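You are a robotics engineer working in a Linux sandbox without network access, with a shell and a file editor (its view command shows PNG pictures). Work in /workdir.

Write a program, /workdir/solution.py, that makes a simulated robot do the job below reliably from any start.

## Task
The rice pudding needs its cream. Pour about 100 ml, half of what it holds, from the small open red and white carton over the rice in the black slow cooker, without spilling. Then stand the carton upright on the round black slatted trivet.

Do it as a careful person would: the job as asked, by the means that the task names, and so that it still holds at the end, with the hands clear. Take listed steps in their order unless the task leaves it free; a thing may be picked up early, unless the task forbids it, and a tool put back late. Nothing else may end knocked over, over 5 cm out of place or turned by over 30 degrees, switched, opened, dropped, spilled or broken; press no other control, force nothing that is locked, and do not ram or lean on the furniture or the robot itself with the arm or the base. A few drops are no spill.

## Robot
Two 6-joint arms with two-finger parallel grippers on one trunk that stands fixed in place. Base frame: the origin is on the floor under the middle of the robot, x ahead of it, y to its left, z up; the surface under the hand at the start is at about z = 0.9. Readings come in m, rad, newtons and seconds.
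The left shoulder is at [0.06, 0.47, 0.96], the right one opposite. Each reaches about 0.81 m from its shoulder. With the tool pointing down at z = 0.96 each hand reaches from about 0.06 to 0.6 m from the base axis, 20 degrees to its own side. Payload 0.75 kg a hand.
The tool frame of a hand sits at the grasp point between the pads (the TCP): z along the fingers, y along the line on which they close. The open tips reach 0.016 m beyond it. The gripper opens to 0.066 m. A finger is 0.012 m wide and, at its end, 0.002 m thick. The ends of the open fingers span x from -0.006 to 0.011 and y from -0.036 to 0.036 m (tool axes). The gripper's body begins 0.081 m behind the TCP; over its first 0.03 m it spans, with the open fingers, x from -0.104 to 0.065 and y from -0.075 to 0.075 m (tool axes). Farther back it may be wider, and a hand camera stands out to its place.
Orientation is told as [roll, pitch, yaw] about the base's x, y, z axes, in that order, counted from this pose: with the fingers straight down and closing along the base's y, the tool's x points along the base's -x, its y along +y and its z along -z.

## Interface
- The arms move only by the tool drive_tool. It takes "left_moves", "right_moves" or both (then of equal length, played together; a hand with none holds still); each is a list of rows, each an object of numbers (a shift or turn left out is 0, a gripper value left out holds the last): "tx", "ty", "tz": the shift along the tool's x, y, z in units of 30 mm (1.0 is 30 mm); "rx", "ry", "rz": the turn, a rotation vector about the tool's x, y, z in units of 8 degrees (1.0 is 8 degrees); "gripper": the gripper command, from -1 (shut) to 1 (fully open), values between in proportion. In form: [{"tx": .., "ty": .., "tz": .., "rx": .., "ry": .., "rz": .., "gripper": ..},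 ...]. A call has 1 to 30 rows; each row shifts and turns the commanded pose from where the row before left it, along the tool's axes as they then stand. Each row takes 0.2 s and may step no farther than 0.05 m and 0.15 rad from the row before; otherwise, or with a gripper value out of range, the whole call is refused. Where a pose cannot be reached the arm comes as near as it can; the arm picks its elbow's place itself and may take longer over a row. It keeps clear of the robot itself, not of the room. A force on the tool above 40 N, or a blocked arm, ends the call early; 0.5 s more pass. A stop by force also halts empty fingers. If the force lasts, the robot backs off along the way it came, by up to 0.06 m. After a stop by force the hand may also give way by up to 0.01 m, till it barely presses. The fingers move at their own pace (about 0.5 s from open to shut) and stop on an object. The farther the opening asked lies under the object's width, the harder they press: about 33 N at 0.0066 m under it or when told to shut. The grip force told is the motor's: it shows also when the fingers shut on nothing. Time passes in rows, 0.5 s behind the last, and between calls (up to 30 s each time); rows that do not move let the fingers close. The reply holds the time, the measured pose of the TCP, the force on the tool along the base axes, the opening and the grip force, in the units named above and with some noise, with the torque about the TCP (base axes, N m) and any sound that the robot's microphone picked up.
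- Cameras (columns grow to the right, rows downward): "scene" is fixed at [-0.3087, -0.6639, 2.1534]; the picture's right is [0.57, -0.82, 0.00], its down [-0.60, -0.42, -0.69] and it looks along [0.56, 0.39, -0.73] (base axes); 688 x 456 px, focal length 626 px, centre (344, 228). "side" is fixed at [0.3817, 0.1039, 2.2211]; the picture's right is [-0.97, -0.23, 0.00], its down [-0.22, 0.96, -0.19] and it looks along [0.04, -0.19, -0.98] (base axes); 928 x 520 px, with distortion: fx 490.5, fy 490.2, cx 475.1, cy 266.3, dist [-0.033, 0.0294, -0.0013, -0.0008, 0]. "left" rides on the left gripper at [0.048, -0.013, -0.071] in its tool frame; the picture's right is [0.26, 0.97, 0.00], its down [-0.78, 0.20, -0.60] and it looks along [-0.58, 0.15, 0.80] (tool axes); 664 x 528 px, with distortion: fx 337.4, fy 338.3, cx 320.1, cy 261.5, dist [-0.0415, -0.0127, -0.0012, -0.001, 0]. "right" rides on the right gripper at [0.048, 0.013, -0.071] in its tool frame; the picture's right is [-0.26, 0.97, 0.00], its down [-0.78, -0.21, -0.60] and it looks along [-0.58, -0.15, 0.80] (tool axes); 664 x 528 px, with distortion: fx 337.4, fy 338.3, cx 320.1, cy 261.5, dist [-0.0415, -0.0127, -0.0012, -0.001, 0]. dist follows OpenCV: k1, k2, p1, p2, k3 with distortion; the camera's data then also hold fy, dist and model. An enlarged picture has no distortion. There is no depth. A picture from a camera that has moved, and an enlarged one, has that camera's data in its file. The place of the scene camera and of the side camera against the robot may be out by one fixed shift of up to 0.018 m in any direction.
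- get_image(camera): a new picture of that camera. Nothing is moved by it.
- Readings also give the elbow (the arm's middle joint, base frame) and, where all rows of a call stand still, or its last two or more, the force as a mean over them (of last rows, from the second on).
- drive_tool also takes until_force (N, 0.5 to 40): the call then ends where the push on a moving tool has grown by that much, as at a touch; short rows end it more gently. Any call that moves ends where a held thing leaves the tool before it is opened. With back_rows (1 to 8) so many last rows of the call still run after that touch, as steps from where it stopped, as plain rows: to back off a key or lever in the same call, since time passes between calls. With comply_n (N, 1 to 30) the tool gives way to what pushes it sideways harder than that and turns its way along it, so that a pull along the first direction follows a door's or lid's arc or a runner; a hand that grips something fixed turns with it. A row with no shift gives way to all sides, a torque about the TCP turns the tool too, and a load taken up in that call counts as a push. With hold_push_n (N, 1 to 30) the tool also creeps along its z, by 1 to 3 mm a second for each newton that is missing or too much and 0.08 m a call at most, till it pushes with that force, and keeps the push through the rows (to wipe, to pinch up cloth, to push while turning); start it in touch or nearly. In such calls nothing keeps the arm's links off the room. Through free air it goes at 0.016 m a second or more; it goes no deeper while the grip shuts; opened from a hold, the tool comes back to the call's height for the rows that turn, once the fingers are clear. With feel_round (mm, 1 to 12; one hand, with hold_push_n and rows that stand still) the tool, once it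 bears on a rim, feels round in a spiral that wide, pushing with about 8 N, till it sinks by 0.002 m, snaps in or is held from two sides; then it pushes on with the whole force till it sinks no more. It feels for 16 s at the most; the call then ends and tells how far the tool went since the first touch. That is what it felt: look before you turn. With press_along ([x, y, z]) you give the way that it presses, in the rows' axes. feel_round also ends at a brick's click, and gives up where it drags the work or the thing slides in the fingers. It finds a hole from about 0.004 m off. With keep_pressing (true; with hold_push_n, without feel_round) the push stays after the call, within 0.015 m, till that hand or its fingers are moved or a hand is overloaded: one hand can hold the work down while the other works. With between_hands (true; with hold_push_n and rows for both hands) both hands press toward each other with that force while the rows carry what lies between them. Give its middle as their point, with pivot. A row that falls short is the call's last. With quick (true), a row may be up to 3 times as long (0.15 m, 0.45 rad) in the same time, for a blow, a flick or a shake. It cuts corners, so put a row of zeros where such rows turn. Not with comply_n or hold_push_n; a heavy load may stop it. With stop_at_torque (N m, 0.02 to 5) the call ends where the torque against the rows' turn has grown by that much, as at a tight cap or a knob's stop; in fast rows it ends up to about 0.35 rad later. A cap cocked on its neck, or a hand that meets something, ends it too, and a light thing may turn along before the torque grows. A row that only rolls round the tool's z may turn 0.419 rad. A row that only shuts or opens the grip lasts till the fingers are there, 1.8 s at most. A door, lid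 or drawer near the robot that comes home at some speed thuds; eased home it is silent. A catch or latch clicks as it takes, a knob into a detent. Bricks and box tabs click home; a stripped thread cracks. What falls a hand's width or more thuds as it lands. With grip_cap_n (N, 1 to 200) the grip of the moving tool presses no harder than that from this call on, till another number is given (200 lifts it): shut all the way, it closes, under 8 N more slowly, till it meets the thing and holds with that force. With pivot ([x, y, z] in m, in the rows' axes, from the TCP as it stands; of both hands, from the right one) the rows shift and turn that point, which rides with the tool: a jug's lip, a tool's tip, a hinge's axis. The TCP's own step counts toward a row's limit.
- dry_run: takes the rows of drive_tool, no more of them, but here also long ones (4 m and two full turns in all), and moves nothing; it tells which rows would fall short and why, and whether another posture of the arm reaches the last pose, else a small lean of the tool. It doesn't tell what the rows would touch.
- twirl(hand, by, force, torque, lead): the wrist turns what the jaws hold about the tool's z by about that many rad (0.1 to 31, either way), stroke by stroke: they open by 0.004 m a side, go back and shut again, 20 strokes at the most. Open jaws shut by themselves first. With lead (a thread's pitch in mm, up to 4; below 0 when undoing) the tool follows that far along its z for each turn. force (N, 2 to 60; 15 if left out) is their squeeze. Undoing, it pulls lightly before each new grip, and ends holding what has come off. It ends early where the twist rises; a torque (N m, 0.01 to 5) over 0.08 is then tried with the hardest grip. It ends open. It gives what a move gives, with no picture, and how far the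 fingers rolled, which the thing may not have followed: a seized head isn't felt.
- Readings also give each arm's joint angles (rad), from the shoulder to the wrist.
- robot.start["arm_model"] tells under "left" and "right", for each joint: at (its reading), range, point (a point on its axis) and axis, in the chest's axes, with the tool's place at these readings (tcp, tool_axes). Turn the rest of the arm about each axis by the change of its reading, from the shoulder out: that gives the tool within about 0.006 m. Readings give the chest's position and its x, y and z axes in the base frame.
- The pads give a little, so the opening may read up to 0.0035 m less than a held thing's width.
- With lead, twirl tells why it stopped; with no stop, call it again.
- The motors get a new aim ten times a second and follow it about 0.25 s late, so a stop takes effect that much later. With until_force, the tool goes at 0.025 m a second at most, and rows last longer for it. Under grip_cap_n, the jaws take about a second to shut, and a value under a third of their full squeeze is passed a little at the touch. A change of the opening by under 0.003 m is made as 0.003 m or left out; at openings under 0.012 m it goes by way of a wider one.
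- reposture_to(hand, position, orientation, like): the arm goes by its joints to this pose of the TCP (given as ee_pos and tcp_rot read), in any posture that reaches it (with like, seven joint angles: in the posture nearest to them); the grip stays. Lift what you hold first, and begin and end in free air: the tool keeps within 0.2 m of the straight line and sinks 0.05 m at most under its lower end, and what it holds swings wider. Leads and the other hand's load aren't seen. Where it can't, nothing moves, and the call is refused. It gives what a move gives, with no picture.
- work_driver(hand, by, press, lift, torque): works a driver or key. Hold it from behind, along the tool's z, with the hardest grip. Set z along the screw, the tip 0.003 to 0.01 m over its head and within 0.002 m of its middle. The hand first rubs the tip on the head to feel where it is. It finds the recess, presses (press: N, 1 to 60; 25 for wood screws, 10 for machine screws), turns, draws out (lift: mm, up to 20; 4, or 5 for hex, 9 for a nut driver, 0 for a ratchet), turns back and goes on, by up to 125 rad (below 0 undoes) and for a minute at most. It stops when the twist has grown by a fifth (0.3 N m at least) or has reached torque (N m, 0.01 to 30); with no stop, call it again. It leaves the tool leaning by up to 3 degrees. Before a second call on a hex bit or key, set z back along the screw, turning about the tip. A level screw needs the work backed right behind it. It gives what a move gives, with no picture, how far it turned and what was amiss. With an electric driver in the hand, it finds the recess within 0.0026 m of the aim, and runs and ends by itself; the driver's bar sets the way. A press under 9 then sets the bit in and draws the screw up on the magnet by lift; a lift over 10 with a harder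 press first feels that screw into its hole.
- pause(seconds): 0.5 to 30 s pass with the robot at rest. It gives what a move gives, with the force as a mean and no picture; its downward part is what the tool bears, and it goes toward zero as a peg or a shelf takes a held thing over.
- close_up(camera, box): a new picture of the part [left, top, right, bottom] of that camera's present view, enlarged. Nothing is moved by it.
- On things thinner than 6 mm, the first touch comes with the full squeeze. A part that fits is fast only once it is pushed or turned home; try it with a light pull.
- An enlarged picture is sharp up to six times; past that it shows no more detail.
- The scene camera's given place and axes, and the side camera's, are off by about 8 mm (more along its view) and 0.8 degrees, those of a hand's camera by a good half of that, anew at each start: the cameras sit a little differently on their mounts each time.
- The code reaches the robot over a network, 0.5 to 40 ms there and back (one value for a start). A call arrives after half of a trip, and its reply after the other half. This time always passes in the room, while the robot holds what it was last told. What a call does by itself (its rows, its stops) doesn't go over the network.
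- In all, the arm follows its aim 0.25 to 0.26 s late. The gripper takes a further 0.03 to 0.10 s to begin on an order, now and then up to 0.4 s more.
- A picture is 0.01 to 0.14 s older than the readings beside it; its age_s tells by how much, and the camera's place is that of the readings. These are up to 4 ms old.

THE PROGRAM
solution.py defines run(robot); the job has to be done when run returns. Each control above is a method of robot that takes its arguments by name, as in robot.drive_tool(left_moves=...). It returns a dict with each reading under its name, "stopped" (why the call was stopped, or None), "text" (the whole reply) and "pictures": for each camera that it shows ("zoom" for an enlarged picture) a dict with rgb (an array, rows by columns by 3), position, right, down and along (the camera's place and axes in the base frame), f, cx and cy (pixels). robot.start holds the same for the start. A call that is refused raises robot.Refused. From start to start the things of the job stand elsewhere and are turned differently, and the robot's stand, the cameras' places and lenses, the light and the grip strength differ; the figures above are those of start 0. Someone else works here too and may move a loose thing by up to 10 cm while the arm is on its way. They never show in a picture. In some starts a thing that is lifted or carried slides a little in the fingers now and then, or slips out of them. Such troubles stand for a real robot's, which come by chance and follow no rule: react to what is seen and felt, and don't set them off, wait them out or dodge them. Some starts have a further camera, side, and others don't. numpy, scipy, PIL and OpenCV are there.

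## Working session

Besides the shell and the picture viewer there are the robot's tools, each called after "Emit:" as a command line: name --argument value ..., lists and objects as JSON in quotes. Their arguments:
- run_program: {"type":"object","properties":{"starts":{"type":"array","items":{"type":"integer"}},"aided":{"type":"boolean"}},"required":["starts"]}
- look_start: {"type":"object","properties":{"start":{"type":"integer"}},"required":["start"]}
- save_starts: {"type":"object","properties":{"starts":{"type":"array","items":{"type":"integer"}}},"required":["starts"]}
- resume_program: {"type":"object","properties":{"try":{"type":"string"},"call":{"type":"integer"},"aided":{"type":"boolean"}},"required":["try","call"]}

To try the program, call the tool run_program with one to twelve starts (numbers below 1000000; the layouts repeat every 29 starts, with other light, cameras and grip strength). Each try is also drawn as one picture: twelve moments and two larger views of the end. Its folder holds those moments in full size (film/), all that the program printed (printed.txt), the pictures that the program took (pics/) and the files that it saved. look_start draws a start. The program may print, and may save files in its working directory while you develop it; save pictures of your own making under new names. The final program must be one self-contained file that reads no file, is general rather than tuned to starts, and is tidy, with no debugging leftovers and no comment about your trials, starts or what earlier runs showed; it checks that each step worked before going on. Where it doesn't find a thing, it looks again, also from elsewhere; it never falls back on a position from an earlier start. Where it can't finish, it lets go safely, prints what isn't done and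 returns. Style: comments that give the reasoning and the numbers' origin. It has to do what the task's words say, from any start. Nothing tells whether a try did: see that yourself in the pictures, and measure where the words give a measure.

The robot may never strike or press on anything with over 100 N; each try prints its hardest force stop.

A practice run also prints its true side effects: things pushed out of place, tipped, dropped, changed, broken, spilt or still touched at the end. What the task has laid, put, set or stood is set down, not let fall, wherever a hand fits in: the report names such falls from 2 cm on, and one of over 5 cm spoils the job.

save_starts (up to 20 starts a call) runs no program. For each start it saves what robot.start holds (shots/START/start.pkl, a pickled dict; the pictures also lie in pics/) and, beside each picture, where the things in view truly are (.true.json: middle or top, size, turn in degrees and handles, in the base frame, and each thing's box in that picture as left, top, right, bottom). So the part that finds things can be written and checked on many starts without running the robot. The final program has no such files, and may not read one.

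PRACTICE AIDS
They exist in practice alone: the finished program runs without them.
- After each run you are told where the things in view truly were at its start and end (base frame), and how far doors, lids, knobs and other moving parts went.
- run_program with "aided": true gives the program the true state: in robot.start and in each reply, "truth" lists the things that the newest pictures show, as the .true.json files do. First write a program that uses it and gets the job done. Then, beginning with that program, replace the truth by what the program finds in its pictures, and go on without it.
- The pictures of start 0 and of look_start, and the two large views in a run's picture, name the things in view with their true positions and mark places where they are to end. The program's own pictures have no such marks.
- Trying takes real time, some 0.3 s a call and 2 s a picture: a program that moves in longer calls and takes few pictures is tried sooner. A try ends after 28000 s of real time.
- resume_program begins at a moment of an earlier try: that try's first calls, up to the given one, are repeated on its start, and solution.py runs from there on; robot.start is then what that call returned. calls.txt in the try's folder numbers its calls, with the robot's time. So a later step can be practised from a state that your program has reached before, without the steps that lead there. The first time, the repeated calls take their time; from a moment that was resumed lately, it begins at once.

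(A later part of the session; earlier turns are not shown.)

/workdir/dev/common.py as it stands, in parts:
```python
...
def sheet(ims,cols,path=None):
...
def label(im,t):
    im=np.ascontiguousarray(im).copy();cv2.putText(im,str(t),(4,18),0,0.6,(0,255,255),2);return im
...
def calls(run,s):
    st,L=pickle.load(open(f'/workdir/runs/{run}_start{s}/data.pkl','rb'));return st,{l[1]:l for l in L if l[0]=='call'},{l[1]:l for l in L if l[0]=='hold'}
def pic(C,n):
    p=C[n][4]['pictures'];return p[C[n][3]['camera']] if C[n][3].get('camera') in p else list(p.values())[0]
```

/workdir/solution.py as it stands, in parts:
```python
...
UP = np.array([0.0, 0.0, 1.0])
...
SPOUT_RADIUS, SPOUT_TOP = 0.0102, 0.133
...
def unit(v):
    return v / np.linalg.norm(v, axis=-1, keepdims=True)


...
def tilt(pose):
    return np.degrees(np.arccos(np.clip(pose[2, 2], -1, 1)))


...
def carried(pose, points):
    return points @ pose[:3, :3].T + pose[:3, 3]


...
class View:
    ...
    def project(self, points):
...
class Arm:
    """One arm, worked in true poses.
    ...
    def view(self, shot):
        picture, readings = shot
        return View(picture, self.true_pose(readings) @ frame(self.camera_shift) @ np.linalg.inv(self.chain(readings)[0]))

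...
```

Emit:
run_program --starts '[99,103,105,107,110,111,116,123]' --aided true

```text
start 99: the program ran to its end; ended at 190 s after 136 calls; force stops 0; side effects: none; picture: runs/009_start99/film.png
truly, at the start (base frame, m): heavy cream carton middle [0.39, -0.15, 0.966], turned -90.0 degrees; stoneware crock middle [0.75, -0.45, 1.008], turned -90.0 degrees; trivet middle [0.325, 0.168, 0.909], turned 0.0 degrees; lid middle [0.33, -0.35, 0.905], turned -90.0 degrees; slow cooker dial middle [0.603, -0.45, 0.943], turned to 0.0 degrees (shut 0.0, open 180.0); measuring cup middle [0.62, 0.44, 0.926], turned -15.0 degrees; cinnamon sugar jar middle [0.594, -0.33, 0.981], turned -90.0 degrees; stoneware jug middle [0.62, -0.656, 0.993], turned 94.0 degrees; sponge middle [0.6, 0.61, 0.916]; wooden spoon middle [0.702, -0.39, 1.042], turned -5.0 degrees; top drawer middle [0.495, 0.375, 0.778], slid to 0.0 (shut 0.0, open 0.465); salt shaker middle [0.566, -0.194, 0.935], turned -90.0 degrees; spoon middle [0.61, 0.32, 0.909], turned 10.0 degrees
truly, at the end (base frame, m): heavy cream carton middle [0.334, 0.164, 0.984], turned -90.0 degrees; stoneware crock middle [0.75, -0.45, 1.008], turned -90.0 degrees; trivet middle [0.325, 0.168, 0.909], turned 0.0 degrees; mesh strainer middle [0.57, -0.041, 1.018], turned -38.0 degrees; mixing bowl middle [0.611, -0.074, 0.974], turned -90.0 degrees; salt shaker middle [0.566, -0.194, 0.935], turned -90.0 degrees; cinnamon sugar jar middle [0.594, -0.33, 0.981], turned -90.0 degrees; lid middle [0.33, -0.35, 0.905], turned -90.0 degrees; wooden spoon middle [0.703, -0.39, 1.042], turned -5.0 degrees; cork stopper middle [0.747, -0.161, 0.974], turned -60.0 degrees
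truly, parts that move: slow cooker dial turns from 0 (shut) to 180 (open) degrees: 0 at the start, 0 to 0 on the way, 0 at the end; top drawer slides from 0 (shut) to 465 (open) mm: 0 at the start, 0 to 0 on the way, 0 at the end; clear jar wire bail turns from 0 (shut) to 104 (open) degrees: 104 at the start, 104 to 104 on the way, 104 at the end
Done.

start 103: the program ran to its end; ended at 190 s after 133 calls; force stops 0; side effects: none; picture: runs/009_start103/film.png
truly, at the start (base frame, m): heavy cream carton middle [0.39, -0.05, 0.966], turned -90.0 degrees; stoneware crock middle [0.75, -0.35, 1.008], turned -90.0 degrees; trivet middle [0.338, 0.202, 0.909], turned 168.0 degrees; lid middle [0.33, -0.25, 0.905], turned -90.0 degrees; stoneware jug middle [0.62, -0.556, 0.993], turned 94.0 degrees; measuring cup middle [0.62, 0.54, 0.926], turned -15.0 degrees; slow cooker dial middle [0.603, -0.35, 0.943], turned to 0.0 degrees (shut 0.0, open 180.0); cinnamon sugar jar middle [0.594, -0.23, 0.981], turned -90.0 degrees; spoon middle [0.61, 0.42, 0.909], turned 10.0 degrees; top drawer middle [0.495, 0.475, 0.778], slid to 0.0 (shut 0.0, open 0.465)
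truly, at the end (base frame, m): heavy cream carton middle [0.346, 0.2, 0.984], turned -90.0 degrees; stoneware crock middle [0.75, -0.35, 1.008], turned -90.0 degrees; trivet middle [0.338, 0.202, 0.909], turned 168.0 degrees; mesh strainer middle [0.57, 0.059, 1.018], turned -38.0 degrees; cinnamon sugar jar middle [0.594, -0.23, 0.981], turned -90.0 degrees; salt shaker middle [0.566, -0.094, 0.935], turned -90.0 degrees; lid middle [0.33, -0.25, 0.905], turned -90.0 degrees; mixing bowl middle [0.611, 0.026, 0.974], turned -90.0 degrees; wooden spoon middle [0.703, -0.29, 1.042], turned -5.0 degrees; slow cooker dial middle [0.603, -0.35, 0.943], turned to 0.0 degrees (shut 0.0, open 180.0); cork stopper middle [0.747, -0.061, 0.974], turned -60.0 degrees
truly, parts that move: slow cooker dial turns from 0 (shut) to 180 (open) degrees: 0 at the start, 0 to 0 on the way, 0 at the end; top drawer slides from 0 (shut) to 465 (open) mm: 0 at the start, 0 to 0 on the way, 0 at the end; clear jar wire bail turns from 0 (shut) to 104 (open) degrees: 104 at the start, 104 to 104 on the way, 104 at the end
Done.

start 105: the program ran to its end; ended at 186 s after 135 calls; force stops 0; side effects: none; picture: runs/009_start105/film.png
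truly, at the start (base frame, m): heavy cream carton middle [0.39, -0.05, 0.966], turned -90.0 degrees; stoneware crock middle [0.75, -0.35, 1.008], turned -90.0 degrees; trivet middle [0.368, 0.176, 0.909], turned 15.0 degrees; lid middle [0.33, -0.25, 0.905], turned -90.0 degrees; stoneware jug middle [0.62, -0.556, 0.993], turned 94.0 degrees; measuring cup middle [0.62, 0.54, 0.926], turned -15.0 degrees; slow cooker dial middle [0.603, -0.35, 0.943], turned to 0.0 degrees (shut 0.0, open 180.0); spoon middle [0.61, 0.42, 0.909], turned 10.0 degrees; cinnamon sugar jar middle [0.594, -0.23, 0.981], turned -90.0 degrees; top drawer middle [0.495, 0.475, 0.778], slid to 0.0 (shut 0.0, open 0.465)
truly, at the end (base frame, m): heavy cream carton middle [0.357, 0.173, 0.984], turned -89.0 degrees; stoneware crock middle [0.75, -0.35, 1.008], turned -90.0 degrees; trivet middle [0.368, 0.176, 0.909], turned 15.0 degrees; cinnamon sugar jar middle [0.594, -0.23, 0.981], turned -90.0 degrees; mesh strainer middle [0.57, 0.059, 1.018], turned -38.0 degrees; salt shaker middle [0.566, -0.094, 0.935], turned -90.0 degrees; lid middle [0.33, -0.25, 0.905], turned -90.0 degrees; wooden spoon middle [0.703, -0.29, 1.042], turned -5.0 degrees; mixing bowl middle [0.611, 0.026, 0.974], turned -90.0 degrees; slow cooker dial middle [0.603, -0.35, 0.943], turned to 0.0 degrees (shut 0.0, open 180.0); cork stopper middle [0.747, -0.061, 0.974], turned -60.0 degrees
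truly, parts that move: slow cooker dial turns from 0 (shut) to 180 (open) degrees: 0 at the start, 0 to 0 on the way, 0 at the end; top drawer slides from 0 (shut) to 465 (open) mm: 0 at the start, 0 to 0 on the way, 0 at the end; clear jar wire bail turns from 0 (shut) to 104 (open) degrees: 104 at the start, 104 to 104 on the way, 104 at the end
Done.

start 107: the program ran to its end; ended at 188 s after 133 calls; force stops 0; side effects: none; picture: runs/009_start107/film.png
truly, at the start (base frame, m): heavy cream carton middle [0.39, -0.15, 0.966], turned -90.0 degrees; stoneware crock middle [0.75, -0.45, 1.008], turned -90.0 degrees; trivet middle [0.343, 0.159, 0.909], turned 90.0 degrees; lid middle [0.33, -0.35, 0.905], turned -90.0 degrees; slow cooker dial middle [0.603, -0.45, 0.943], turned to 0.0 degrees (shut 0.0, open 180.0); cinnamon sugar jar middle [0.594, -0.33, 0.981], turned -90.0 degrees; measuring cup middle [0.62, 0.44, 0.926], turned -15.0 degrees; stoneware jug middle [0.62, -0.656, 0.993], turned 94.0 degrees; sponge middle [0.6, 0.61, 0.916]; wooden spoon middle [0.702, -0.39, 1.042], turned -5.0 degrees; top drawer middle [0.495, 0.375, 0.778], slid to 0.0 (shut 0.0, open 0.465); spoon middle [0.61, 0.32, 0.909], turned 10.0 degrees
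truly, at the end (base frame, m): heavy cream carton middle [0.355, 0.155, 0.984], turned -90.0 degrees; stoneware crock middle [0.75, -0.45, 1.008], turned -90.0 degrees; trivet middle [0.343, 0.159, 0.909], turned 90.0 degrees; mesh strainer middle [0.57, -0.041, 1.018], turned -38.0 degrees; salt shaker middle [0.566, -0.194, 0.935], turned -90.0 degrees; mixing bowl middle [0.611, -0.074, 0.974], turned -90.0 degrees; cinnamon sugar jar middle [0.594, -0.33, 0.981], turned -90.0 degrees; lid middle [0.33, -0.35, 0.905], turned -90.0 degrees; wooden spoon middle [0.703, -0.39, 1.042], turned -5.0 degrees; cork stopper middle [0.747, -0.161, 0.974], turned -60.0 degrees; slow cooker dial middle [0.603, -0.45, 0.943], turned to 0.0 degrees (shut 0.0, open 180.0)
truly, parts that move: slow cooker dial turns from 0 (shut) to 180 (open) degrees: 0 at the start, 0 to 0 on the way, 0 at the end; top drawer slides from 0 (shut) to 465 (open) mm: 0 at the start, 0 to 0 on the way, 0 at the end; clear jar wire bail turns from 0 (shut) to 104 (open) degrees: 104 at the start, 104 to 104 on the way, 104 at the end
Done.

start 110: the program ran to its end; ended at 319 s after 238 calls; force stops 0; side effects: none; picture: runs/009_start110/film.png
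truly, at the start (base frame, m): heavy cream carton middle [0.39, -0.05, 0.966], turned -90.0 degrees; stoneware crock middle [0.75, -0.35, 1.008], turned -90.0 degrees; trivet middle [0.338, 0.13, 0.909], turned 179.0 degrees; lid middle [0.33, -0.25, 0.905], turned -90.0 degrees; stoneware jug middle [0.62, -0.556, 0.993], turned 94.0 degrees; measuring cup middle [0.62, 0.54, 0.926], turned -15.0 degrees; slow cooker dial middle [0.603, -0.35, 0.943], turned to 0.0 degrees (shut 0.0, open 180.0); cinnamon sugar jar middle [0.594, -0.23, 0.981], turned -90.0 degrees; spoon middle [0.61, 0.42, 0.909], turned 10.0 degrees; top drawer middle [0.495, 0.475, 0.778], slid to 0.0 (shut 0.0, open 0.465); wooden spoon middle [0.702, -0.29, 1.042], turned -5.0 degrees
truly, at the end (base frame, m): heavy cream carton middle [0.394, -0.056, 0.966], turned -115.0 degrees; stoneware crock middle [0.75, -0.35, 1.008], turned -90.0 degrees; trivet middle [0.338, 0.13, 0.909], turned 179.0 degrees; cinnamon sugar jar middle [0.594, -0.23, 0.981], turned -90.0 degrees; lid middle [0.33, -0.25, 0.905], turned -90.0 degrees; wooden spoon middle [0.703, -0.29, 1.042], turned -5.0 degrees; salt shaker middle [0.566, -0.094, 0.935], turned -90.0 degrees; mesh strainer middle [0.57, 0.059, 1.018], turned -38.0 degrees; slow cooker dial middle [0.603, -0.35, 0.943], turned to 0.0 degrees (shut 0.0, open 180.0); mixing bowl middle [0.611, 0.026, 0.974], turned -90.0 degrees; cork stopper middle [0.747, -0.061, 0.974], turned -60.0 degrees
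truly, parts that move: slow cooker dial turns from 0 (shut) to 180 (open) degrees: 0 at the start, 0 to 0 on the way, 0 at the end; top drawer slides from 0 (shut) to 465 (open) mm: 0 at the start, 0 to 0 on the way, 0 at the end; clear jar wire bail turns from 0 (shut) to 104 (open) degrees: 104 at the start, 104 to 104 on the way, 104 at the end
While standing the carton on the trivet: the right hand's camera does not see both the carton and the trivet.
While standing the carton on the trivet: the right hand's camera does not see both the carton and the trivet.
While standing the carton on the trivet: the right hand's camera does not see both the carton and the trivet.
While standing the carton on the trivet: the left arm stopped: stopped in row 5 (left hand): the held thing left the tool; the commanded pose is now the measured one.
While standing the carton on the trivet: the right hand's camera does not see both the carton and the trivet.
Not done: standing the carton on the trivet.

start 111: the program ran to its end; ended at 189 s after 136 calls; force stops 0; side effects: none; picture: runs/009_start111/film.png
truly, at the start (base frame, m): heavy cream carton middle [0.39, -0.05, 0.966], turned -90.0 degrees; stoneware crock middle [0.75, -0.35, 1.008], turned -90.0 degrees; trivet middle [0.358, 0.212, 0.909], turned 161.0 degrees; lid middle [0.33, -0.25, 0.905], turned -90.0 degrees; stoneware jug middle [0.62, -0.556, 0.993], turned 94.0 degrees; measuring cup middle [0.62, 0.54, 0.926], turned -15.0 degrees; slow cooker dial middle [0.603, -0.35, 0.943], turned to 0.0 degrees (shut 0.0, open 180.0); spoon middle [0.61, 0.42, 0.909], turned 10.0 degrees; top drawer middle [0.495, 0.475, 0.778], slid to 0.0 (shut 0.0, open 0.465); cinnamon sugar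 jar middle [0.594, -0.23, 0.981], turned -90.0 degrees
truly, at the end (base frame, m): heavy cream carton middle [0.355, 0.21, 0.984], turned -89.0 degrees; stoneware crock middle [0.75, -0.35, 1.008], turned -90.0 degrees; trivet middle [0.358, 0.212, 0.909], turned 161.0 degrees; mesh strainer middle [0.57, 0.059, 1.018], turned -38.0 degrees; salt shaker middle [0.566, -0.094, 0.935], turned -90.0 degrees; cinnamon sugar jar middle [0.594, -0.23, 0.981], turned -90.0 degrees; lid middle [0.33, -0.25, 0.905], turned -90.0 degrees; mixing bowl middle [0.611, 0.026, 0.974], turned -90.0 degrees; wooden spoon middle [0.703, -0.29, 1.042], turned -5.0 degrees; slow cooker dial middle [0.603, -0.35, 0.943], turned to 0.0 degrees (shut 0.0, open 180.0); cork stopper middle [0.747, -0.061, 0.974], turned -60.0 degrees
truly, parts that move: slow cooker dial turns from 0 (shut) to 180 (open) degrees: 0 at the start, 0 to 0 on the way, 0 at the end; top drawer slides from 0 (shut) to 465 (open) mm: 0 at the start, 0 to 0 on the way, 0 at the end; clear jar wire bail turns from 0 (shut) to 104 (open) degrees: 104 at the start, 104 to 104 on the way, 104 at the end
Done.

start 116: the program ran to its end; ended at 189 s after 133 calls; force stops 0; side effects: none; picture: runs/009_start116/film.png
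truly, at the start (base frame, m): heavy cream carton middle [0.39, -0.05, 0.966], turned -90.0 degrees; stoneware crock middle [0.75, -0.35, 1.008], turned -90.0 degrees; trivet middle [0.356, 0.221, 0.909], turned 5.0 degrees; lid middle [0.33, -0.25, 0.905], turned -90.0 degrees; stoneware jug middle [0.62, -0.556, 0.993], turned 94.0 degrees; measuring cup middle [0.62, 0.54, 0.926], turned -15.0 degrees; slow cooker dial middle [0.603, -0.35, 0.943], turned to 0.0 degrees (shut 0.0, open 180.0); cinnamon sugar jar middle [0.594, -0.23, 0.981], turned -90.0 degrees; spoon middle [0.61, 0.42, 0.909], turned 10.0 degrees; top drawer middle [0.495, 0.475, 0.778], slid to 0.0 (shut 0.0, open 0.465)
truly, at the end (base frame, m): heavy cream carton middle [0.356, 0.216, 0.984], turned -90.0 degrees; stoneware crock middle [0.75, -0.35, 1.008], turned -90.0 degrees; trivet middle [0.356, 0.221, 0.909], turned 5.0 degrees; mesh strainer middle [0.57, 0.059, 1.018], turned -38.0 degrees; cinnamon sugar jar middle [0.594, -0.23, 0.981], turned -90.0 degrees; salt shaker middle [0.566, -0.094, 0.935], turned -90.0 degrees; lid middle [0.33, -0.25, 0.905], turned -90.0 degrees; mixing bowl middle [0.611, 0.026, 0.974], turned -90.0 degrees; wooden spoon middle [0.703, -0.29, 1.042], turned -5.0 degrees; slow cooker dial middle [0.603, -0.35, 0.943], turned to 0.0 degrees (shut 0.0, open 180.0); cork stopper middle [0.747, -0.061, 0.974], turned -60.0 degrees
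truly, parts that move: slow cooker dial turns from 0 (shut) to 180 (open) degrees: 0 at the start, 0 to 0 on the way, 0 at the end; top drawer slides from 0 (shut) to 465 (open) mm: 0 at the start, 0 to 0 on the way, 0 at the end; clear jar wire bail turns from 0 (shut) to 104 (open) degrees: 104 at the start, 104 to 104 on the way, 104 at the end; gingerbread paper tag turns from 0 (shut) to 110 (open) degrees: -0 at the start, -0 to -0 on the way, -0 at the end
Done.

start 123: the program ran to its end; ended at 189 s after 133 calls; force stops 0; side effects: none; picture: runs/009_start123/film.png
truly, at the start (base frame, m): heavy cream carton middle [0.39, -0.1, 0.966], turned -90.0 degrees; stoneware crock middle [0.75, -0.4, 1.008], turned -90.0 degrees; trivet middle [0.331, 0.192, 0.909], turned 84.0 degrees; lid middle [0.33, -0.3, 0.905], turned -90.0 degrees; measuring cup middle [0.62, 0.49, 0.926], turned -15.0 degrees; slow cooker dial middle [0.603, -0.4, 0.943], turned to 0.0 degrees (shut 0.0, open 180.0); stoneware jug middle [0.62, -0.606, 0.993], turned 94.0 degrees; cinnamon sugar jar middle [0.594, -0.28, 0.981], turned -90.0 degrees; sponge middle [0.6, 0.66, 0.916]; top drawer middle [0.495, 0.425, 0.778], slid to 0.0 (shut 0.0, open 0.465); spoon middle [0.61, 0.37, 0.909], turned 10.0 degrees; wooden spoon middle [0.702, -0.34, 1.042], turned -5.0 degrees
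truly, at the end (base frame, m): heavy cream carton middle [0.342, 0.186, 0.984], turned -91.0 degrees; stoneware crock middle [0.75, -0.4, 1.008], turned -90.0 degrees; trivet middle [0.331, 0.192, 0.909], turned 84.0 degrees; mesh strainer middle [0.57, 0.009, 1.018], turned -38.0 degrees; salt shaker middle [0.566, -0.144, 0.935], turned -90.0 degrees; cinnamon sugar jar middle [0.594, -0.28, 0.981], turned -90.0 degrees; mixing bowl middle [0.611, -0.024, 0.974], turned -90.0 degrees; lid middle [0.33, -0.3, 0.905], turned -90.0 degrees; wooden spoon middle [0.703, -0.34, 1.042], turned -5.0 degrees; cork stopper middle [0.747, -0.111, 0.974], turned -60.0 degrees; slow cooker dial middle [0.603, -0.4, 0.943], turned to 0.0 degrees (shut 0.0, open 180.0)
truly, parts that move: slow cooker dial turns from 0 (shut) to 180 (open) degrees: 0 at the start, 0 to 0 on the way, 0 at the end; top drawer slides from 0 (shut) to 465 (open) mm: 0 at the start, 0 to 0 on the way, 0 at the end; clear jar wire bail turns from 0 (shut) to 104 (open) degrees: 104 at the start, 104 to 104 on the way, 104 at the end
Done.
```

```bash
cd /workdir/dev
sed -e 's/np.float64//g;s/array//g' ../runs/009_start110/log.txt | awk '/wet 93/{f=1} f' | cut -c1-175 | sed -n '7,52p'; echo ...;  sed -e 's/np.float64//g;s/array//g' ../runs/009_start110/log.txt | grep -B7 -A6 "left the tool" | cut -c1-175 | head -24; grep -c . ../runs/009_start110/log.txt
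```

```text
      wet 93 93.1 3.0 0.0
 86 t 101.4 r n20 goal [ 0.724 -0.427  1.181] err [ 3.  2. -5.] [0.  0.4 0.2] q [ 0.1   0.41  1.15 -0.61  0.18  2.67] F 5 w 0.0542 15.0
 87 t 106.7 r n24 goal [ 0.463 -0.439  1.221] err [2. 2. 1.] [-0.5 -0.8  0.4] q [-0.19 -0.38  1.82  0.79  0.76  2.  ] F 15 w 0.0542 15.9
       find_trivet [0.363 0.131 0.918]
 89    hold q0.47 tcp [-0.   0.2 91.8] pitch 22.1 side 0.6 tilt 14.1 foot [ 0.475 -0.457  1.133] ('TRUE', 13, ([-13.,  16.,  -4.]))
 90 t 112.5 r n21 goal [ 0.36  -0.049  1.032] err [ 2. -3. -2.] [-0.7 -1.1 -0.4] q [0.82 0.08 1.99 1.78 0.33 1.17] F 3 w 0.0539 15.7
       find_trivet [0.363 0.131 0.918]
 92    hold q0.55 tcp [-0.   0.2 91.8] pitch 22.1 side 0.6 tilt 1.3 foot [ 0.363 -0.053  0.938] ('TRUE', 1, ([-22.,   6.,   1.]))
 93 t 114.3 r n 4 goal [ 0.36  -0.049  1.01 ] err [ 1. -2. -1.] [-0.8 -1.1 -0.1] q [0.82 0.12 2.03 1.96 0.36 0.99] F 3 w 0.0539 15.7
 94    hold q0.54 tcp [-0.   0.2 91.8] pitch 22.1 side 0.6 tilt 1.3 foot [ 0.363 -0.052  0.917] ('TRUE', 1, ([-23.,   7.,   2.]))
 95 t 115.7 r n 3 goal [ 0.36  -0.049  0.998] err [ 1. -2. -1.] [-0.2 -0.4 -0.4] q [0.82 0.15 2.04 2.04 0.38 0.9 ] F 5 w 0.0539 16.5
 96    hold q0.54 tcp [-0.   0.2 91.8] pitch 22.1 side 0.6 tilt 0.4 foot [ 0.362 -0.051  0.905] ('TRUE', 2, ([-23.,   7.,   1.]))
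 97 t 117.5 r n 5 goal [ 0.36  -0.049  0.988] err [1. 1. 5.] [ 0.5 -0.1 -0.2] q [0.82 0.17 2.06 2.1  0.4  0.83] F 8 w 0.0539 15.7
 99 t 121.1 r n 8 goal [ 0.339 -0.101  1.011] err [ 1.  1. -5.] [-0.8 -0.   0.1] q [ 0.76 -0.03  2.23  2.01  0.42  0.92] F 15 w 0.0661 0.2
100 t 123.2 r n 8 goal [ 0.3   -0.197  1.16 ] err [-1.  2. -1.] [-0.1 -0.5  0.1] q [ 0.61 -0.44  1.92  0.5   0.88  2.46] F 9 w 0.0661 0.1
101 t 125.5 r n 9 goal [ 0.4   -0.199  1.23 ] err [-2.  1.  2.] [-0.4 -0.4  0.1] q [0.27 0.02 1.32 0.97 1.42 1.69] F 17 w 0.0661 0.1
103 t 134.9 l n41 goal [0.227 0.101 1.23 ] err [-1.  1. -3.] [ 0.6 -0.3  0.1] q [ 1.34 -0.3   1.59 -0.48  1.03 -2.3 ] F 4 w 0.0661 0.0
104    sight q0.62 (([ 0.38  , -0.0577,  0.9004]), (155.5), (0.3)) off [ 0.   0.4  0.5  1.9 -1.2  3. ] cam [ 6.8  0.9 -3.7]
105 t 139.0 l n 5 goal [0.235 0.008 1.161] err [-2. -1. -5.] [0.8 0.  0. ] q [ 1.49  0.13  1.3  -0.84  1.28 -2.05] F 20 w 0.0661 0.1
106    sight q0.64 (([ 0.3745, -0.0587,  0.9001]), (154.9), (0.2)) off [ 0.   0.1  0.7  2.4 -1.2  2.4] cam [ 6.4  1.5 -3.6]
107 t 144.2 l n 8 goal [ 0.285 -0.016  1.06 ] err [-2. -1. -1.] [ 0.6 -0.2 -0.1] q [ 1.43  0.24  1.66 -1.38  0.94 -1.46] F 7 w 0.0661 0.1
108    sight q0.61 (([ 0.3764, -0.0566,  0.8993]), (155.3), (0.1)) off [ 0.   0.1  0.5  2.3 -0.8  2.6] cam [ 6.4  1.5 -3.4]
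109 t 149.3 l n 5 goal [ 0.324 -0.032  1.009] err [ 0.  1. -2.] [-0.1  0.1  0. ] q [ 1.35  0.38  1.64 -1.49  0.85 -1.34] F 14 w 0.0661 0.1
110    sight q0.58 (([ 0.3781, -0.0566,  0.8992]), (155.5), (0.2)) off [ 0.   0.   0.6  2.2 -0.7  2.7] cam [ 6.4  1.5 -3.4]
111 t 153.4 l n11 goal [ 0.378 -0.057  0.99 ] err [-1. -1. -2.] [ 0.1 -0.2 -0.2] q [ 1.25  0.52  1.46 -1.49  0.76 -1.4 ] F 19 w 0.0661 0.1
113    hold q0.58 tcp [ 0.1  0.9 89.1] pitch 22.0 side -0.3 tilt 0.2 foot [ 0.378 -0.057  0.899] ('TRUE', 0, ([-5., -3., -2.]))
114 t 157.3 l n 7 goal [ 0.378 -0.057  1.029] err [  1.  -1. -18.] [1.5 0.7 0.1] q [ 1.25  0.47  1.41 -1.39  0.78 -1.55] F 10 w 0.0542 15.6
115    hold q0.57 tcp [ 0.1  0.9 89.1] pitch 22.0 side -0.3 tilt 1.6 foot [ 0.378 -0.055  0.922] ('TRUE', 1, ([-5., -4., -1.]))
116 t 158.6 l n 3 goal [ 0.378 -0.057  1.029] err [ 1. -1. -2.] [0.2 0.2 0.1] q [ 1.25  0.47  1.41 -1.39  0.78 -1.55] F 9 w 0.0542 15.9
117    hold q0.55 tcp [ 0.1  0.9 89.1] pitch 22.0 side -0.3 tilt 0.3 foot [ 0.379 -0.057  0.938] ('TRUE', 0, ([-5., -4., -0.]))
118    hold q0.55 tcp [ 0.1  0.9 89.1] pitch 22.0 side -0.3 tilt 0.3 foot [ 0.379 -0.057  0.938] ('TRUE', 0, ([-5., -4., -0.]))
       find_trivet None
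>> While standing the carton on the trivet: the right hand's camera does not see both the carton and the trivet.
120 t 163.5 l n 9 goal [ 0.378 -0.057  1.029] err [-2.  1. 13.] [-1.  -0.5  0. ] q [ 1.25  0.47  1.41 -1.39  0.78 -1.55] F 7 w 0.0542 15.7
121    hold q0.42 tcp [ 0.1  0.9 89.1] pitch 22.0 side -0.3 tilt 1.1 foot [ 0.377 -0.058  0.953] ('TRUE', 1, ([-4., -3., -0.]))
122 t 165.2 l n 4 goal [ 0.378 -0.057  1.006] err [-2.  1. 14.] [-1.  -0.6 -0.1] q [ 1.25  0.5   1.45 -1.45  0.77 -1.46] F 7 w 0.0542 15.7
123    hold q0.45 tcp [ 0.1  0.9 89.1] pitch 22.0 side -0.3 tilt 1.2 foot [ 0.377 -0.057  0.931] ('TRUE', 1, ([-5., -4.,  0.]))
124 t 166.6 l n 3 goal [ 0.378 -0.057  0.994] err [ 0. -0.  1.] [-0.3  0.1  0.1] q [ 1.25  0.52  1.46 -1.49  0.76 -1.41] F 5 w 0.0542 15.9
125    hold q0.51 tcp [ 0.1  0.9 89.1] pitch 22.0 side -0.3 tilt 0.3 foot [ 0.378 -0.057  0.906] ('TRUE', 0, ([-5., -3., -2.]))
126 t 168.3 l n 5 goal [ 0.378 -0.057  0.984] err [-0. -1.  4.] [-0.3 -0.3 -0.4] q [ 1.25  0.53  1.47 -1.52  0.76 -1.37] F 7 w 0.0542 15.5
128 t 172.2 l n 9 goal [ 0.325 -0.034  1.009] err [  1.   1. -12.] [ 1.7 -0.   0.3] q [ 1.35  0.39  1.63 -1.5   0.85 -1.33] F 20 w 0.0661 0.1
129 t 174.3 l n 8 goal [0.231 0.009 1.158] err [-2. -2. -9.] [ 1.3 -0.2 -0.2] q [ 1.5   0.13  1.33 -0.86  1.26 -2.01] F 9 w 0.0661 0.2
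       find_trivet [0.363 0.131 0.918]
132 t 176.6 r n 3 goal [ 0.4   -0.199  1.23 ] err [0. 1. 1.] [-0.2 -0.3  0.6] q [0.27 0.02 1.32 0.96 1.42 1.69] F 4 w 0.0661 0.1
133 t 178.1 l n 5 goal [0.269 0.083 1.23 ] err [-5. -4. -5.] [ 1.  -0.2 -0.4] q [ 1.24 -0.19  1.48 -0.49  1.02 -2.38] F 19 w 0.0661 0.1
134    sight q0.63 (([ 0.377 , -0.0563,  0.8998]), (-25.0), (0.7)) off [ 0.  -0.1  0.7  2.2 -0.8  2.6] cam [ 6.4  1.5 -3.4]
...
198    sight q0.61 (([ 0.3776, -0.0568,  0.9004]), (154.7), (0.1)) off [-0.  -0.2  0.9  2.3 -0.9  2.6] cam [ 6.4  1.5 -3.4]
199 t 265.9 l n 5 goal [ 0.325 -0.032  1.01 ] err [-0.  2. -2.] [ 0.4  0.1 -0.1] q [ 1.34  0.38  1.64 -1.5   0.84 -1.34] F 18 w 0.0661 0.1
200    sight q0.58 (([ 0.3785, -0.0573,  0.8992]), (154.6), (0.3)) off [-0.  -0.2  0.9  2.3 -0.9  2.6] cam [ 6.4  1.5 -3.4]
201 t 270.2 l n11 goal [ 0.379 -0.057  0.99 ] err [ 0. -0.  0.] [-0.2 -0.3  0.1] q [ 1.24  0.52  1.47 -1.5   0.75 -1.4 ] F 20 w 0.0661 0.1
203    hold q0.59 tcp [-0.2  0.4 91.5] pitch 21.7 side -0.1 tilt 0.6 foot [ 0.379 -0.058  0.9  ] ('TRUE', 0, ([-6., -3., -1.]))
204 t 274.1 l n 7 goal [ 0.379 -0.058  1.032] err [  1.  -1. -13.] [ 1.   0.7 -0.1] q [ 1.25  0.47  1.41 -1.4   0.77 -1.54] F 5 w 0.0539 14.6
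205    hold q0.52 tcp [  5.6   0.4 120.4] pitch 21.8 side -0.1 tilt 1.2 foot [ 0.384 -0.059  0.898] ('TRUE', 0, ([-6., -4., -2.]))
   !! 206 stopped in row 5 (left hand): the held thing left the tool; the commanded pose is now the measured one []
206 t 276.3 l n 5 goal [ 0.373 -0.055  1.06 ] err [ 3.  1. -1.] [ 0.  -0.5  0.4] q [ 1.25  0.44  1.38 -1.34  0.8  -1.63] F 1 w 0.029 0.1
>> While standing the carton on the trivet: the left arm stopped: stopped in row 5 (left hand): the held thing left the tool; the commanded pose is now the measured one.
208 t 280.5 l n11 goal [ 0.331 -0.034  1.16 ] err [ 1.  4. 15.] [-1.4 -0.5  0.4] q [ 1.33  0.27  1.29 -1.15  0.97 -1.9 ] F 9 w 0.0658 0.2
       find_trivet [0.363 0.131 0.918]
211 t 282.6 r n 3 goal [ 0.4   -0.199  1.23 ] err [2. 1. 1.] [-0.1 -0.3  0.5] q [0.27 0.02 1.32 0.97 1.42 1.69] F 8 w 0.0661 0.0
212 t 284.3 l n 6 goal [0.281 0.087 1.23 ] err [-3.  8. 15.] [-1.9 -1.   0.2] q [ 1.21 -0.18  1.47 -0.49  1.02 -2.38] F 16 w 0.0658 0.1
213    sight q0.63 (([ 0.3855, -0.0551,  0.9003]), (152.8), (0.7)) off [ 0.1 -0.3  1.   2.3 -0.9  2.6] cam [ 6.4  1.5 -3.4]
214 t 287.2 l n 4 goal [0.246 0.016 1.162] err [ 2.  7. 18.] [-2.5 -0.5  0.1] q [ 1.45  0.1   1.34 -0.81  1.21 -2.11] F 21 w 0.0658 0.1
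253
```

```bash
cd /workdir/dev; for s in 99 103 105 107 110 111 116 123; do echo -n "$s: "; grep wet ../runs/009_start$s/log.txt | awk 'NR==1{printf "dry %s | ",$5} $2>=76{printf "%s:%d ",$3,$4} $2<76{m=($4>m?$4:m)} END{print " early max",m}'; done; python3 - <<'E'
from common import *
ims=[]
st,C,H=calls('009',110);ims.append(label(pic(C,119)['rgb'],'110 119'))
for s in (99,103,105,110,116):
    st,C,H=calls('009',s);n=[n for n,h in H.items() if h[4][0,3]>.6][0];ims.append(label(pic(C,n)['rgb'],f'{s} {n}'))
sheet([(255*(i/255)**.7).astype(np.uint8) for i in ims],3,f'a.png')
E
```

```text
99: dry 0.0 | 76.2:0 77.0:0 78.1:0 79.2:0 80.1:13 81.2:2 82.1:39 83.2:57 84.4:103 85.1:100 86.4:56 87.1:73 87.9:131 88.9:107 90.1:127 91.4:91 92.3:105 93.5:104 93.5:53 93.5:11 93.5:0  early max 
103: dry 4.5 | 76.1:0 77.2:0 78.0:0 79.2:2 80.4:2 81.0:1 82.1:20 83.2:49 83.7:56 85.2:143 86.4:150 87.2:131 88.4:149 89.3:132 90.2:171 91.2:169 92.6:176 93.1:181 93.4:40 93.3:38 93.5:71  early max 2.0
105: dry 0.0 | 76.2:0 77.1:0 78.3:0 79.3:0 79.8:0 81.0:0 81.7:2 82.7:55 84.0:85 85.2:84 86.2:70 87.3:90 87.9:68 89.2:107 90.3:107 91.2:93 92.3:97 93.5:88 93.4:33 93.5:0 93.5:0  early max 
107: dry 0.0 | 76.5:0 77.1:0 78.2:0 79.0:0 80.2:0 81.1:0 82.5:3 83.1:37 84.3:57 85.3:109 86.6:66 87.1:90 88.2:92 89.3:100 90.1:99 91.3:97 92.3:89 93.2:94 93.2:37 93.2:17 93.2:1  early max 3.0
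110: dry 0.0 | 76.2:0 77.1:0 78.1:0 79.2:0 80.1:0 81.2:0 82.2:4 82.9:38 84.1:78 85.3:62 86.2:111 86.9:78 88.1:106 89.2:91 90.0:99 91.2:110 91.8:98 93.1:140 93.1:41 93.1:3 93.1:3  early max 1.5
111: dry 0.0 | 76.2:0 77.2:0 78.5:0 79.1:0 80.1:0 81.2:4 82.2:29 83.6:90 84.4:89 85.3:112 86.8:107 87.5:117 88.6:99 89.7:98 90.5:117 91.7:99 92.8:106 93.6:129 93.7:28 93.7:20 93.7:3  early max 
116: dry 0.0 | 76.1:0 77.1:0 78.2:0 78.8:0 80.1:0 81.3:6 82.2:17 83.1:35 84.2:82 85.3:82 85.9:83 87.3:98 88.0:38 89.2:88 90.3:100 91.3:62 92.3:107 93.3:107 93.3:11 93.4:5 93.4:5  early max 
123: dry 0.0 | 75.9:0 77.3:0 78.1:0 79.3:0 80.4:0 81.4:0 82.1:2 83.4:64 84.1:66 85.2:41 86.0:77 87.1:37 88.6:92 89.4:76 90.3:104 91.1:98 92.2:74 93.2:123 93.2:24 93.2:0 93.2:0  early max 
```

View /workdir/dev/a.png

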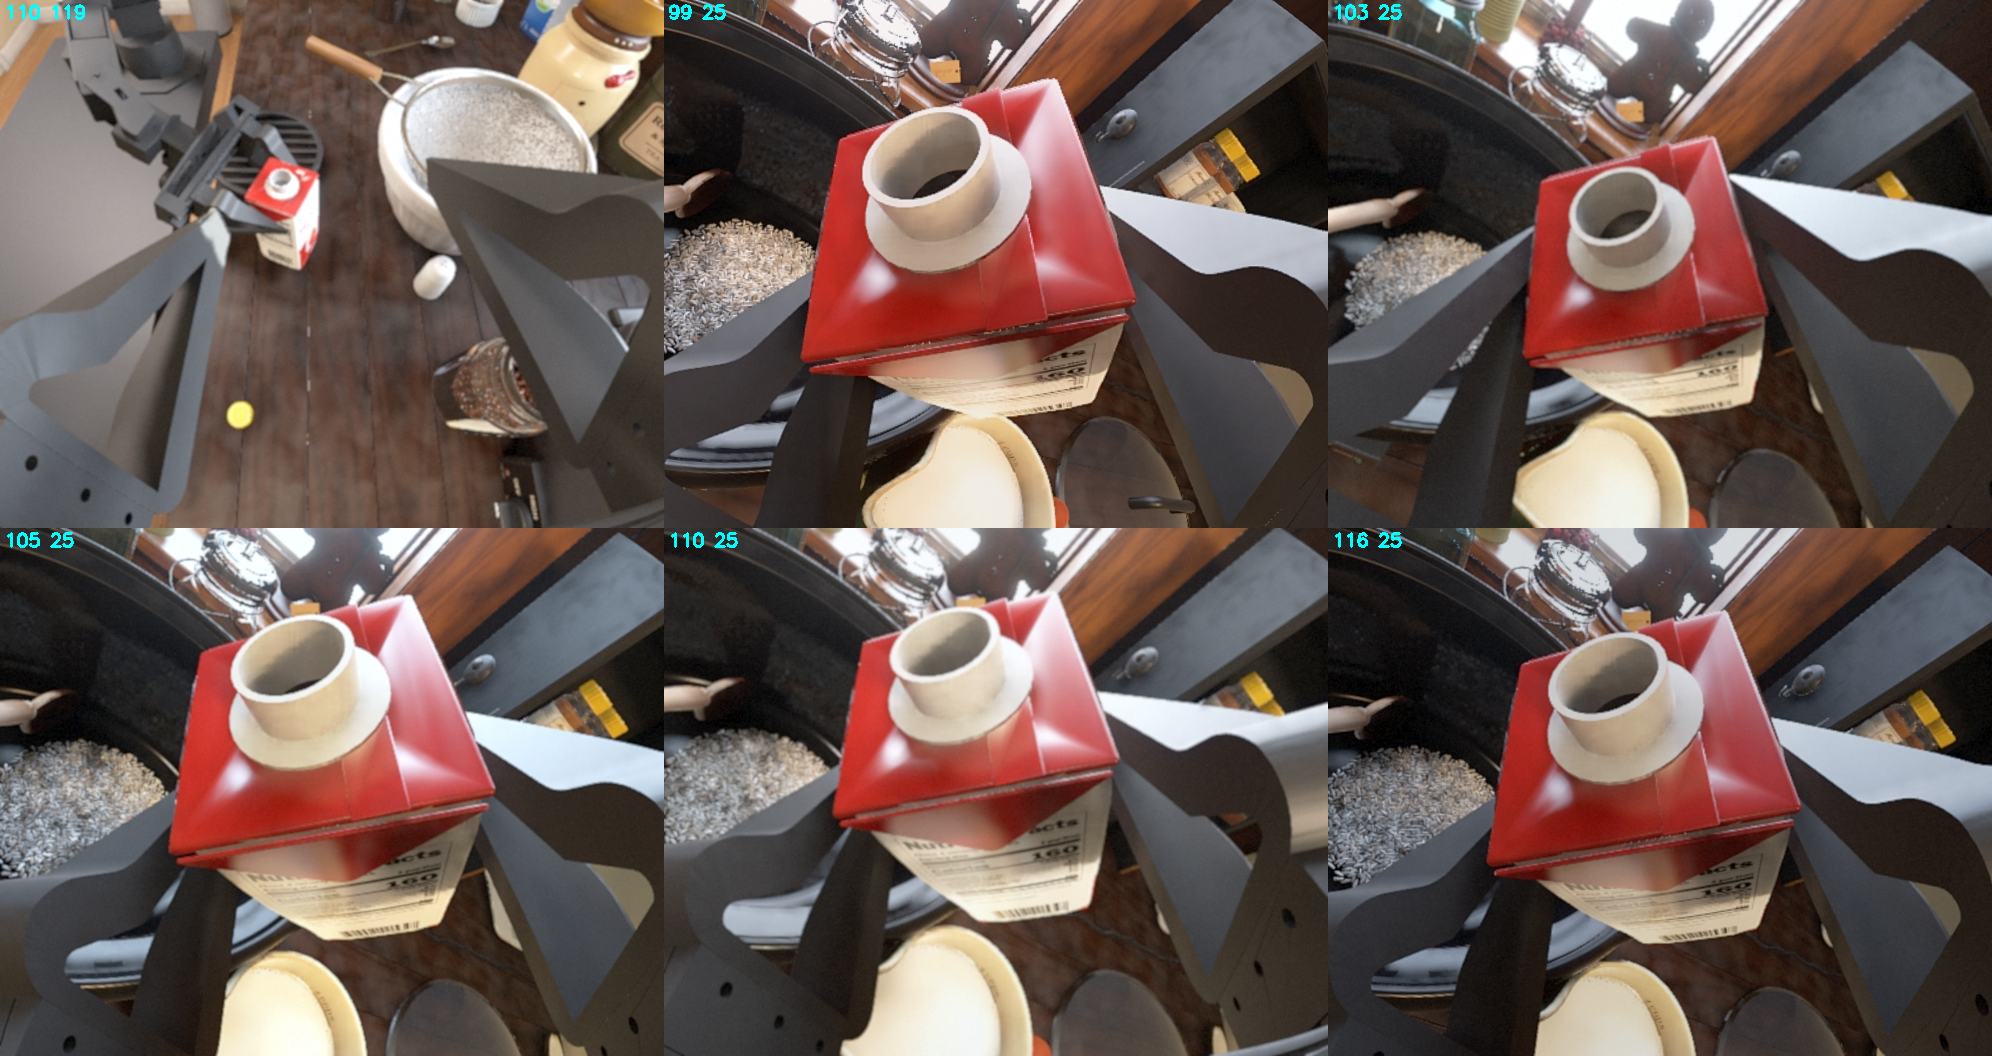

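```bash
cd /workdir/dev
for s in 99 103 105 107 110 111 116 123; do echo -n "$s: "; grep hold ../runs/009_start$s/log.txt | sed 's/.*hold q[0-9.]* tcp//;s/side.*//' | uniq -c | tr -s ' ' | tr '\n' ';' | cut -c1-330; echo; grep -o "F [0-9]*" ../runs/009_start$s/log.txt | sort -k2 -n | tail -1; done; python3 - <<'E'
from common import *
import sys;sys.path.insert(0,'/workdir')
from solution import *
import solution as S
S.Arm.note_fingers=lambda *a:0
class R:pass
ims=[]
for s in (103,99,116):
    st,C,H=calls('009',s);R.start=st;a=Arm(R,'right');ns=[n for n,h in H.items() if tilt(h[4]@h[3])>57 and h[4][0,3]>.7]
    for n in [ns[0],ns[14],ns[15],ns[16],ns[22],ns[-1]]:
        h=H[n];a.offsets=h[6];a.camera_shift=h[5];v=a.view((pic(C,n),h[7]));c=h[4]@h[3]
        axis=c[:3,2];down=unit(axis*axis[2]-UP);lip=carried(c,UP*SPOUT_TOP)+SPOUT_RADIUS*down
        im=pic(C,n)['rgb'].copy();cv2.polylines(im,[v.project(np.array([lip+o*axis+d*down for o,d in((-.003,.003),(.017,.003),(.017,.023),(-.003,.023))])).astype(int)],True,(0,255,0))
        ims.append(label(im[:340,:330],f'{s} {tilt(c):.1f}'))
sheet(ims,6,'a.png')
E
```

```text
99:  5 [-1.2 -0.9 89.6] pitch 21.6 ; 19 [-1.1 -2.4 98. ] pitch 24.6 ; 2 [-1.1 -2.8 93.9] pitch 24.7 ; 10 [-1.1 -2.9 97.8] pitch 24.6 ; 3 [-1.1 -0. 99.2] pitch 34.2 ; 4 [-0.1 -0.1 92.7] pitch 21.3 ; 5 [ -1.4 -0.1 100.4] pitch 23.8 ;

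F 25
103:  1 [-0.8 -0.8 87.6] pitch 21.7 ; 33 [ -0.7 3. 114.5] pitch 21.8 ; 5 [ -0.7 3.6 117.9] pitch 21.3 ; 4 [-0.4 -0.2 92.6] pitch 21.4 ; 4 [-1.1 -0.2 96. ] pitch 22.5 ;

F 25
105:  39 [ 0.2 1. 89.2] pitch 21.9 ; 8 [-1. -0.1 90.2] pitch 21.9 ;

F 25
107:  39 [ 0.2 0.2 90.2] pitch 22.7 ; 8 [-1.7 0.3 91.2] pitch 21.5 ;

F 24
110:  15 [ 0. -0.4 91.9] pitch 21.8 ; 20 [-0. -1.5 95.1] pitch 21.4 ; 4 [-0. 0.2 91.8] pitch 22.1 ; 7 [ 0.1 0.9 89.1] pitch 22.0 ; 7 [ 1.1 0. 89.7] pitch 22.0 ; 4 [-0.1 1. 91.5] pitch 21.9 ; 3 [-1.3 1. 95.9] pitch 24.3 ; 1 [-0.2 0.4 91.5] pitch 21.7 ; 1 [ 5.6 0.4 120.4] pitch 21.8 ; 7 [-0. 0.7 91.6] pitch 21.9 ;

F 22
111:  8 [ 0.8 0.7 90.7] pitch 21.5 ; 12 [ 0.7 0.2 93.7] pitch 21.3 ; 4 [ 0.8 2.2 91.3] pitch 22.3 ; 11 [ 0.7 0.2 94.3] pitch 21.4 ; 4 [ 0.8 1.6 90.9] pitch 22.2 ; 9 [-0.2 -0.1 88.6] pitch 22.2 ;

F 21
116:  39 [ 0.7 -0.3 91. ] pitch 21.7 ; 8 [-1.9 -0.5 89.9] pitch 21.8 ;

F 26
123:  39 [ 0.5 0.2 88.7] pitch 21.7 ; 8 [-2.1 0. 92.6] pitch 21.5 ;

F 22
```

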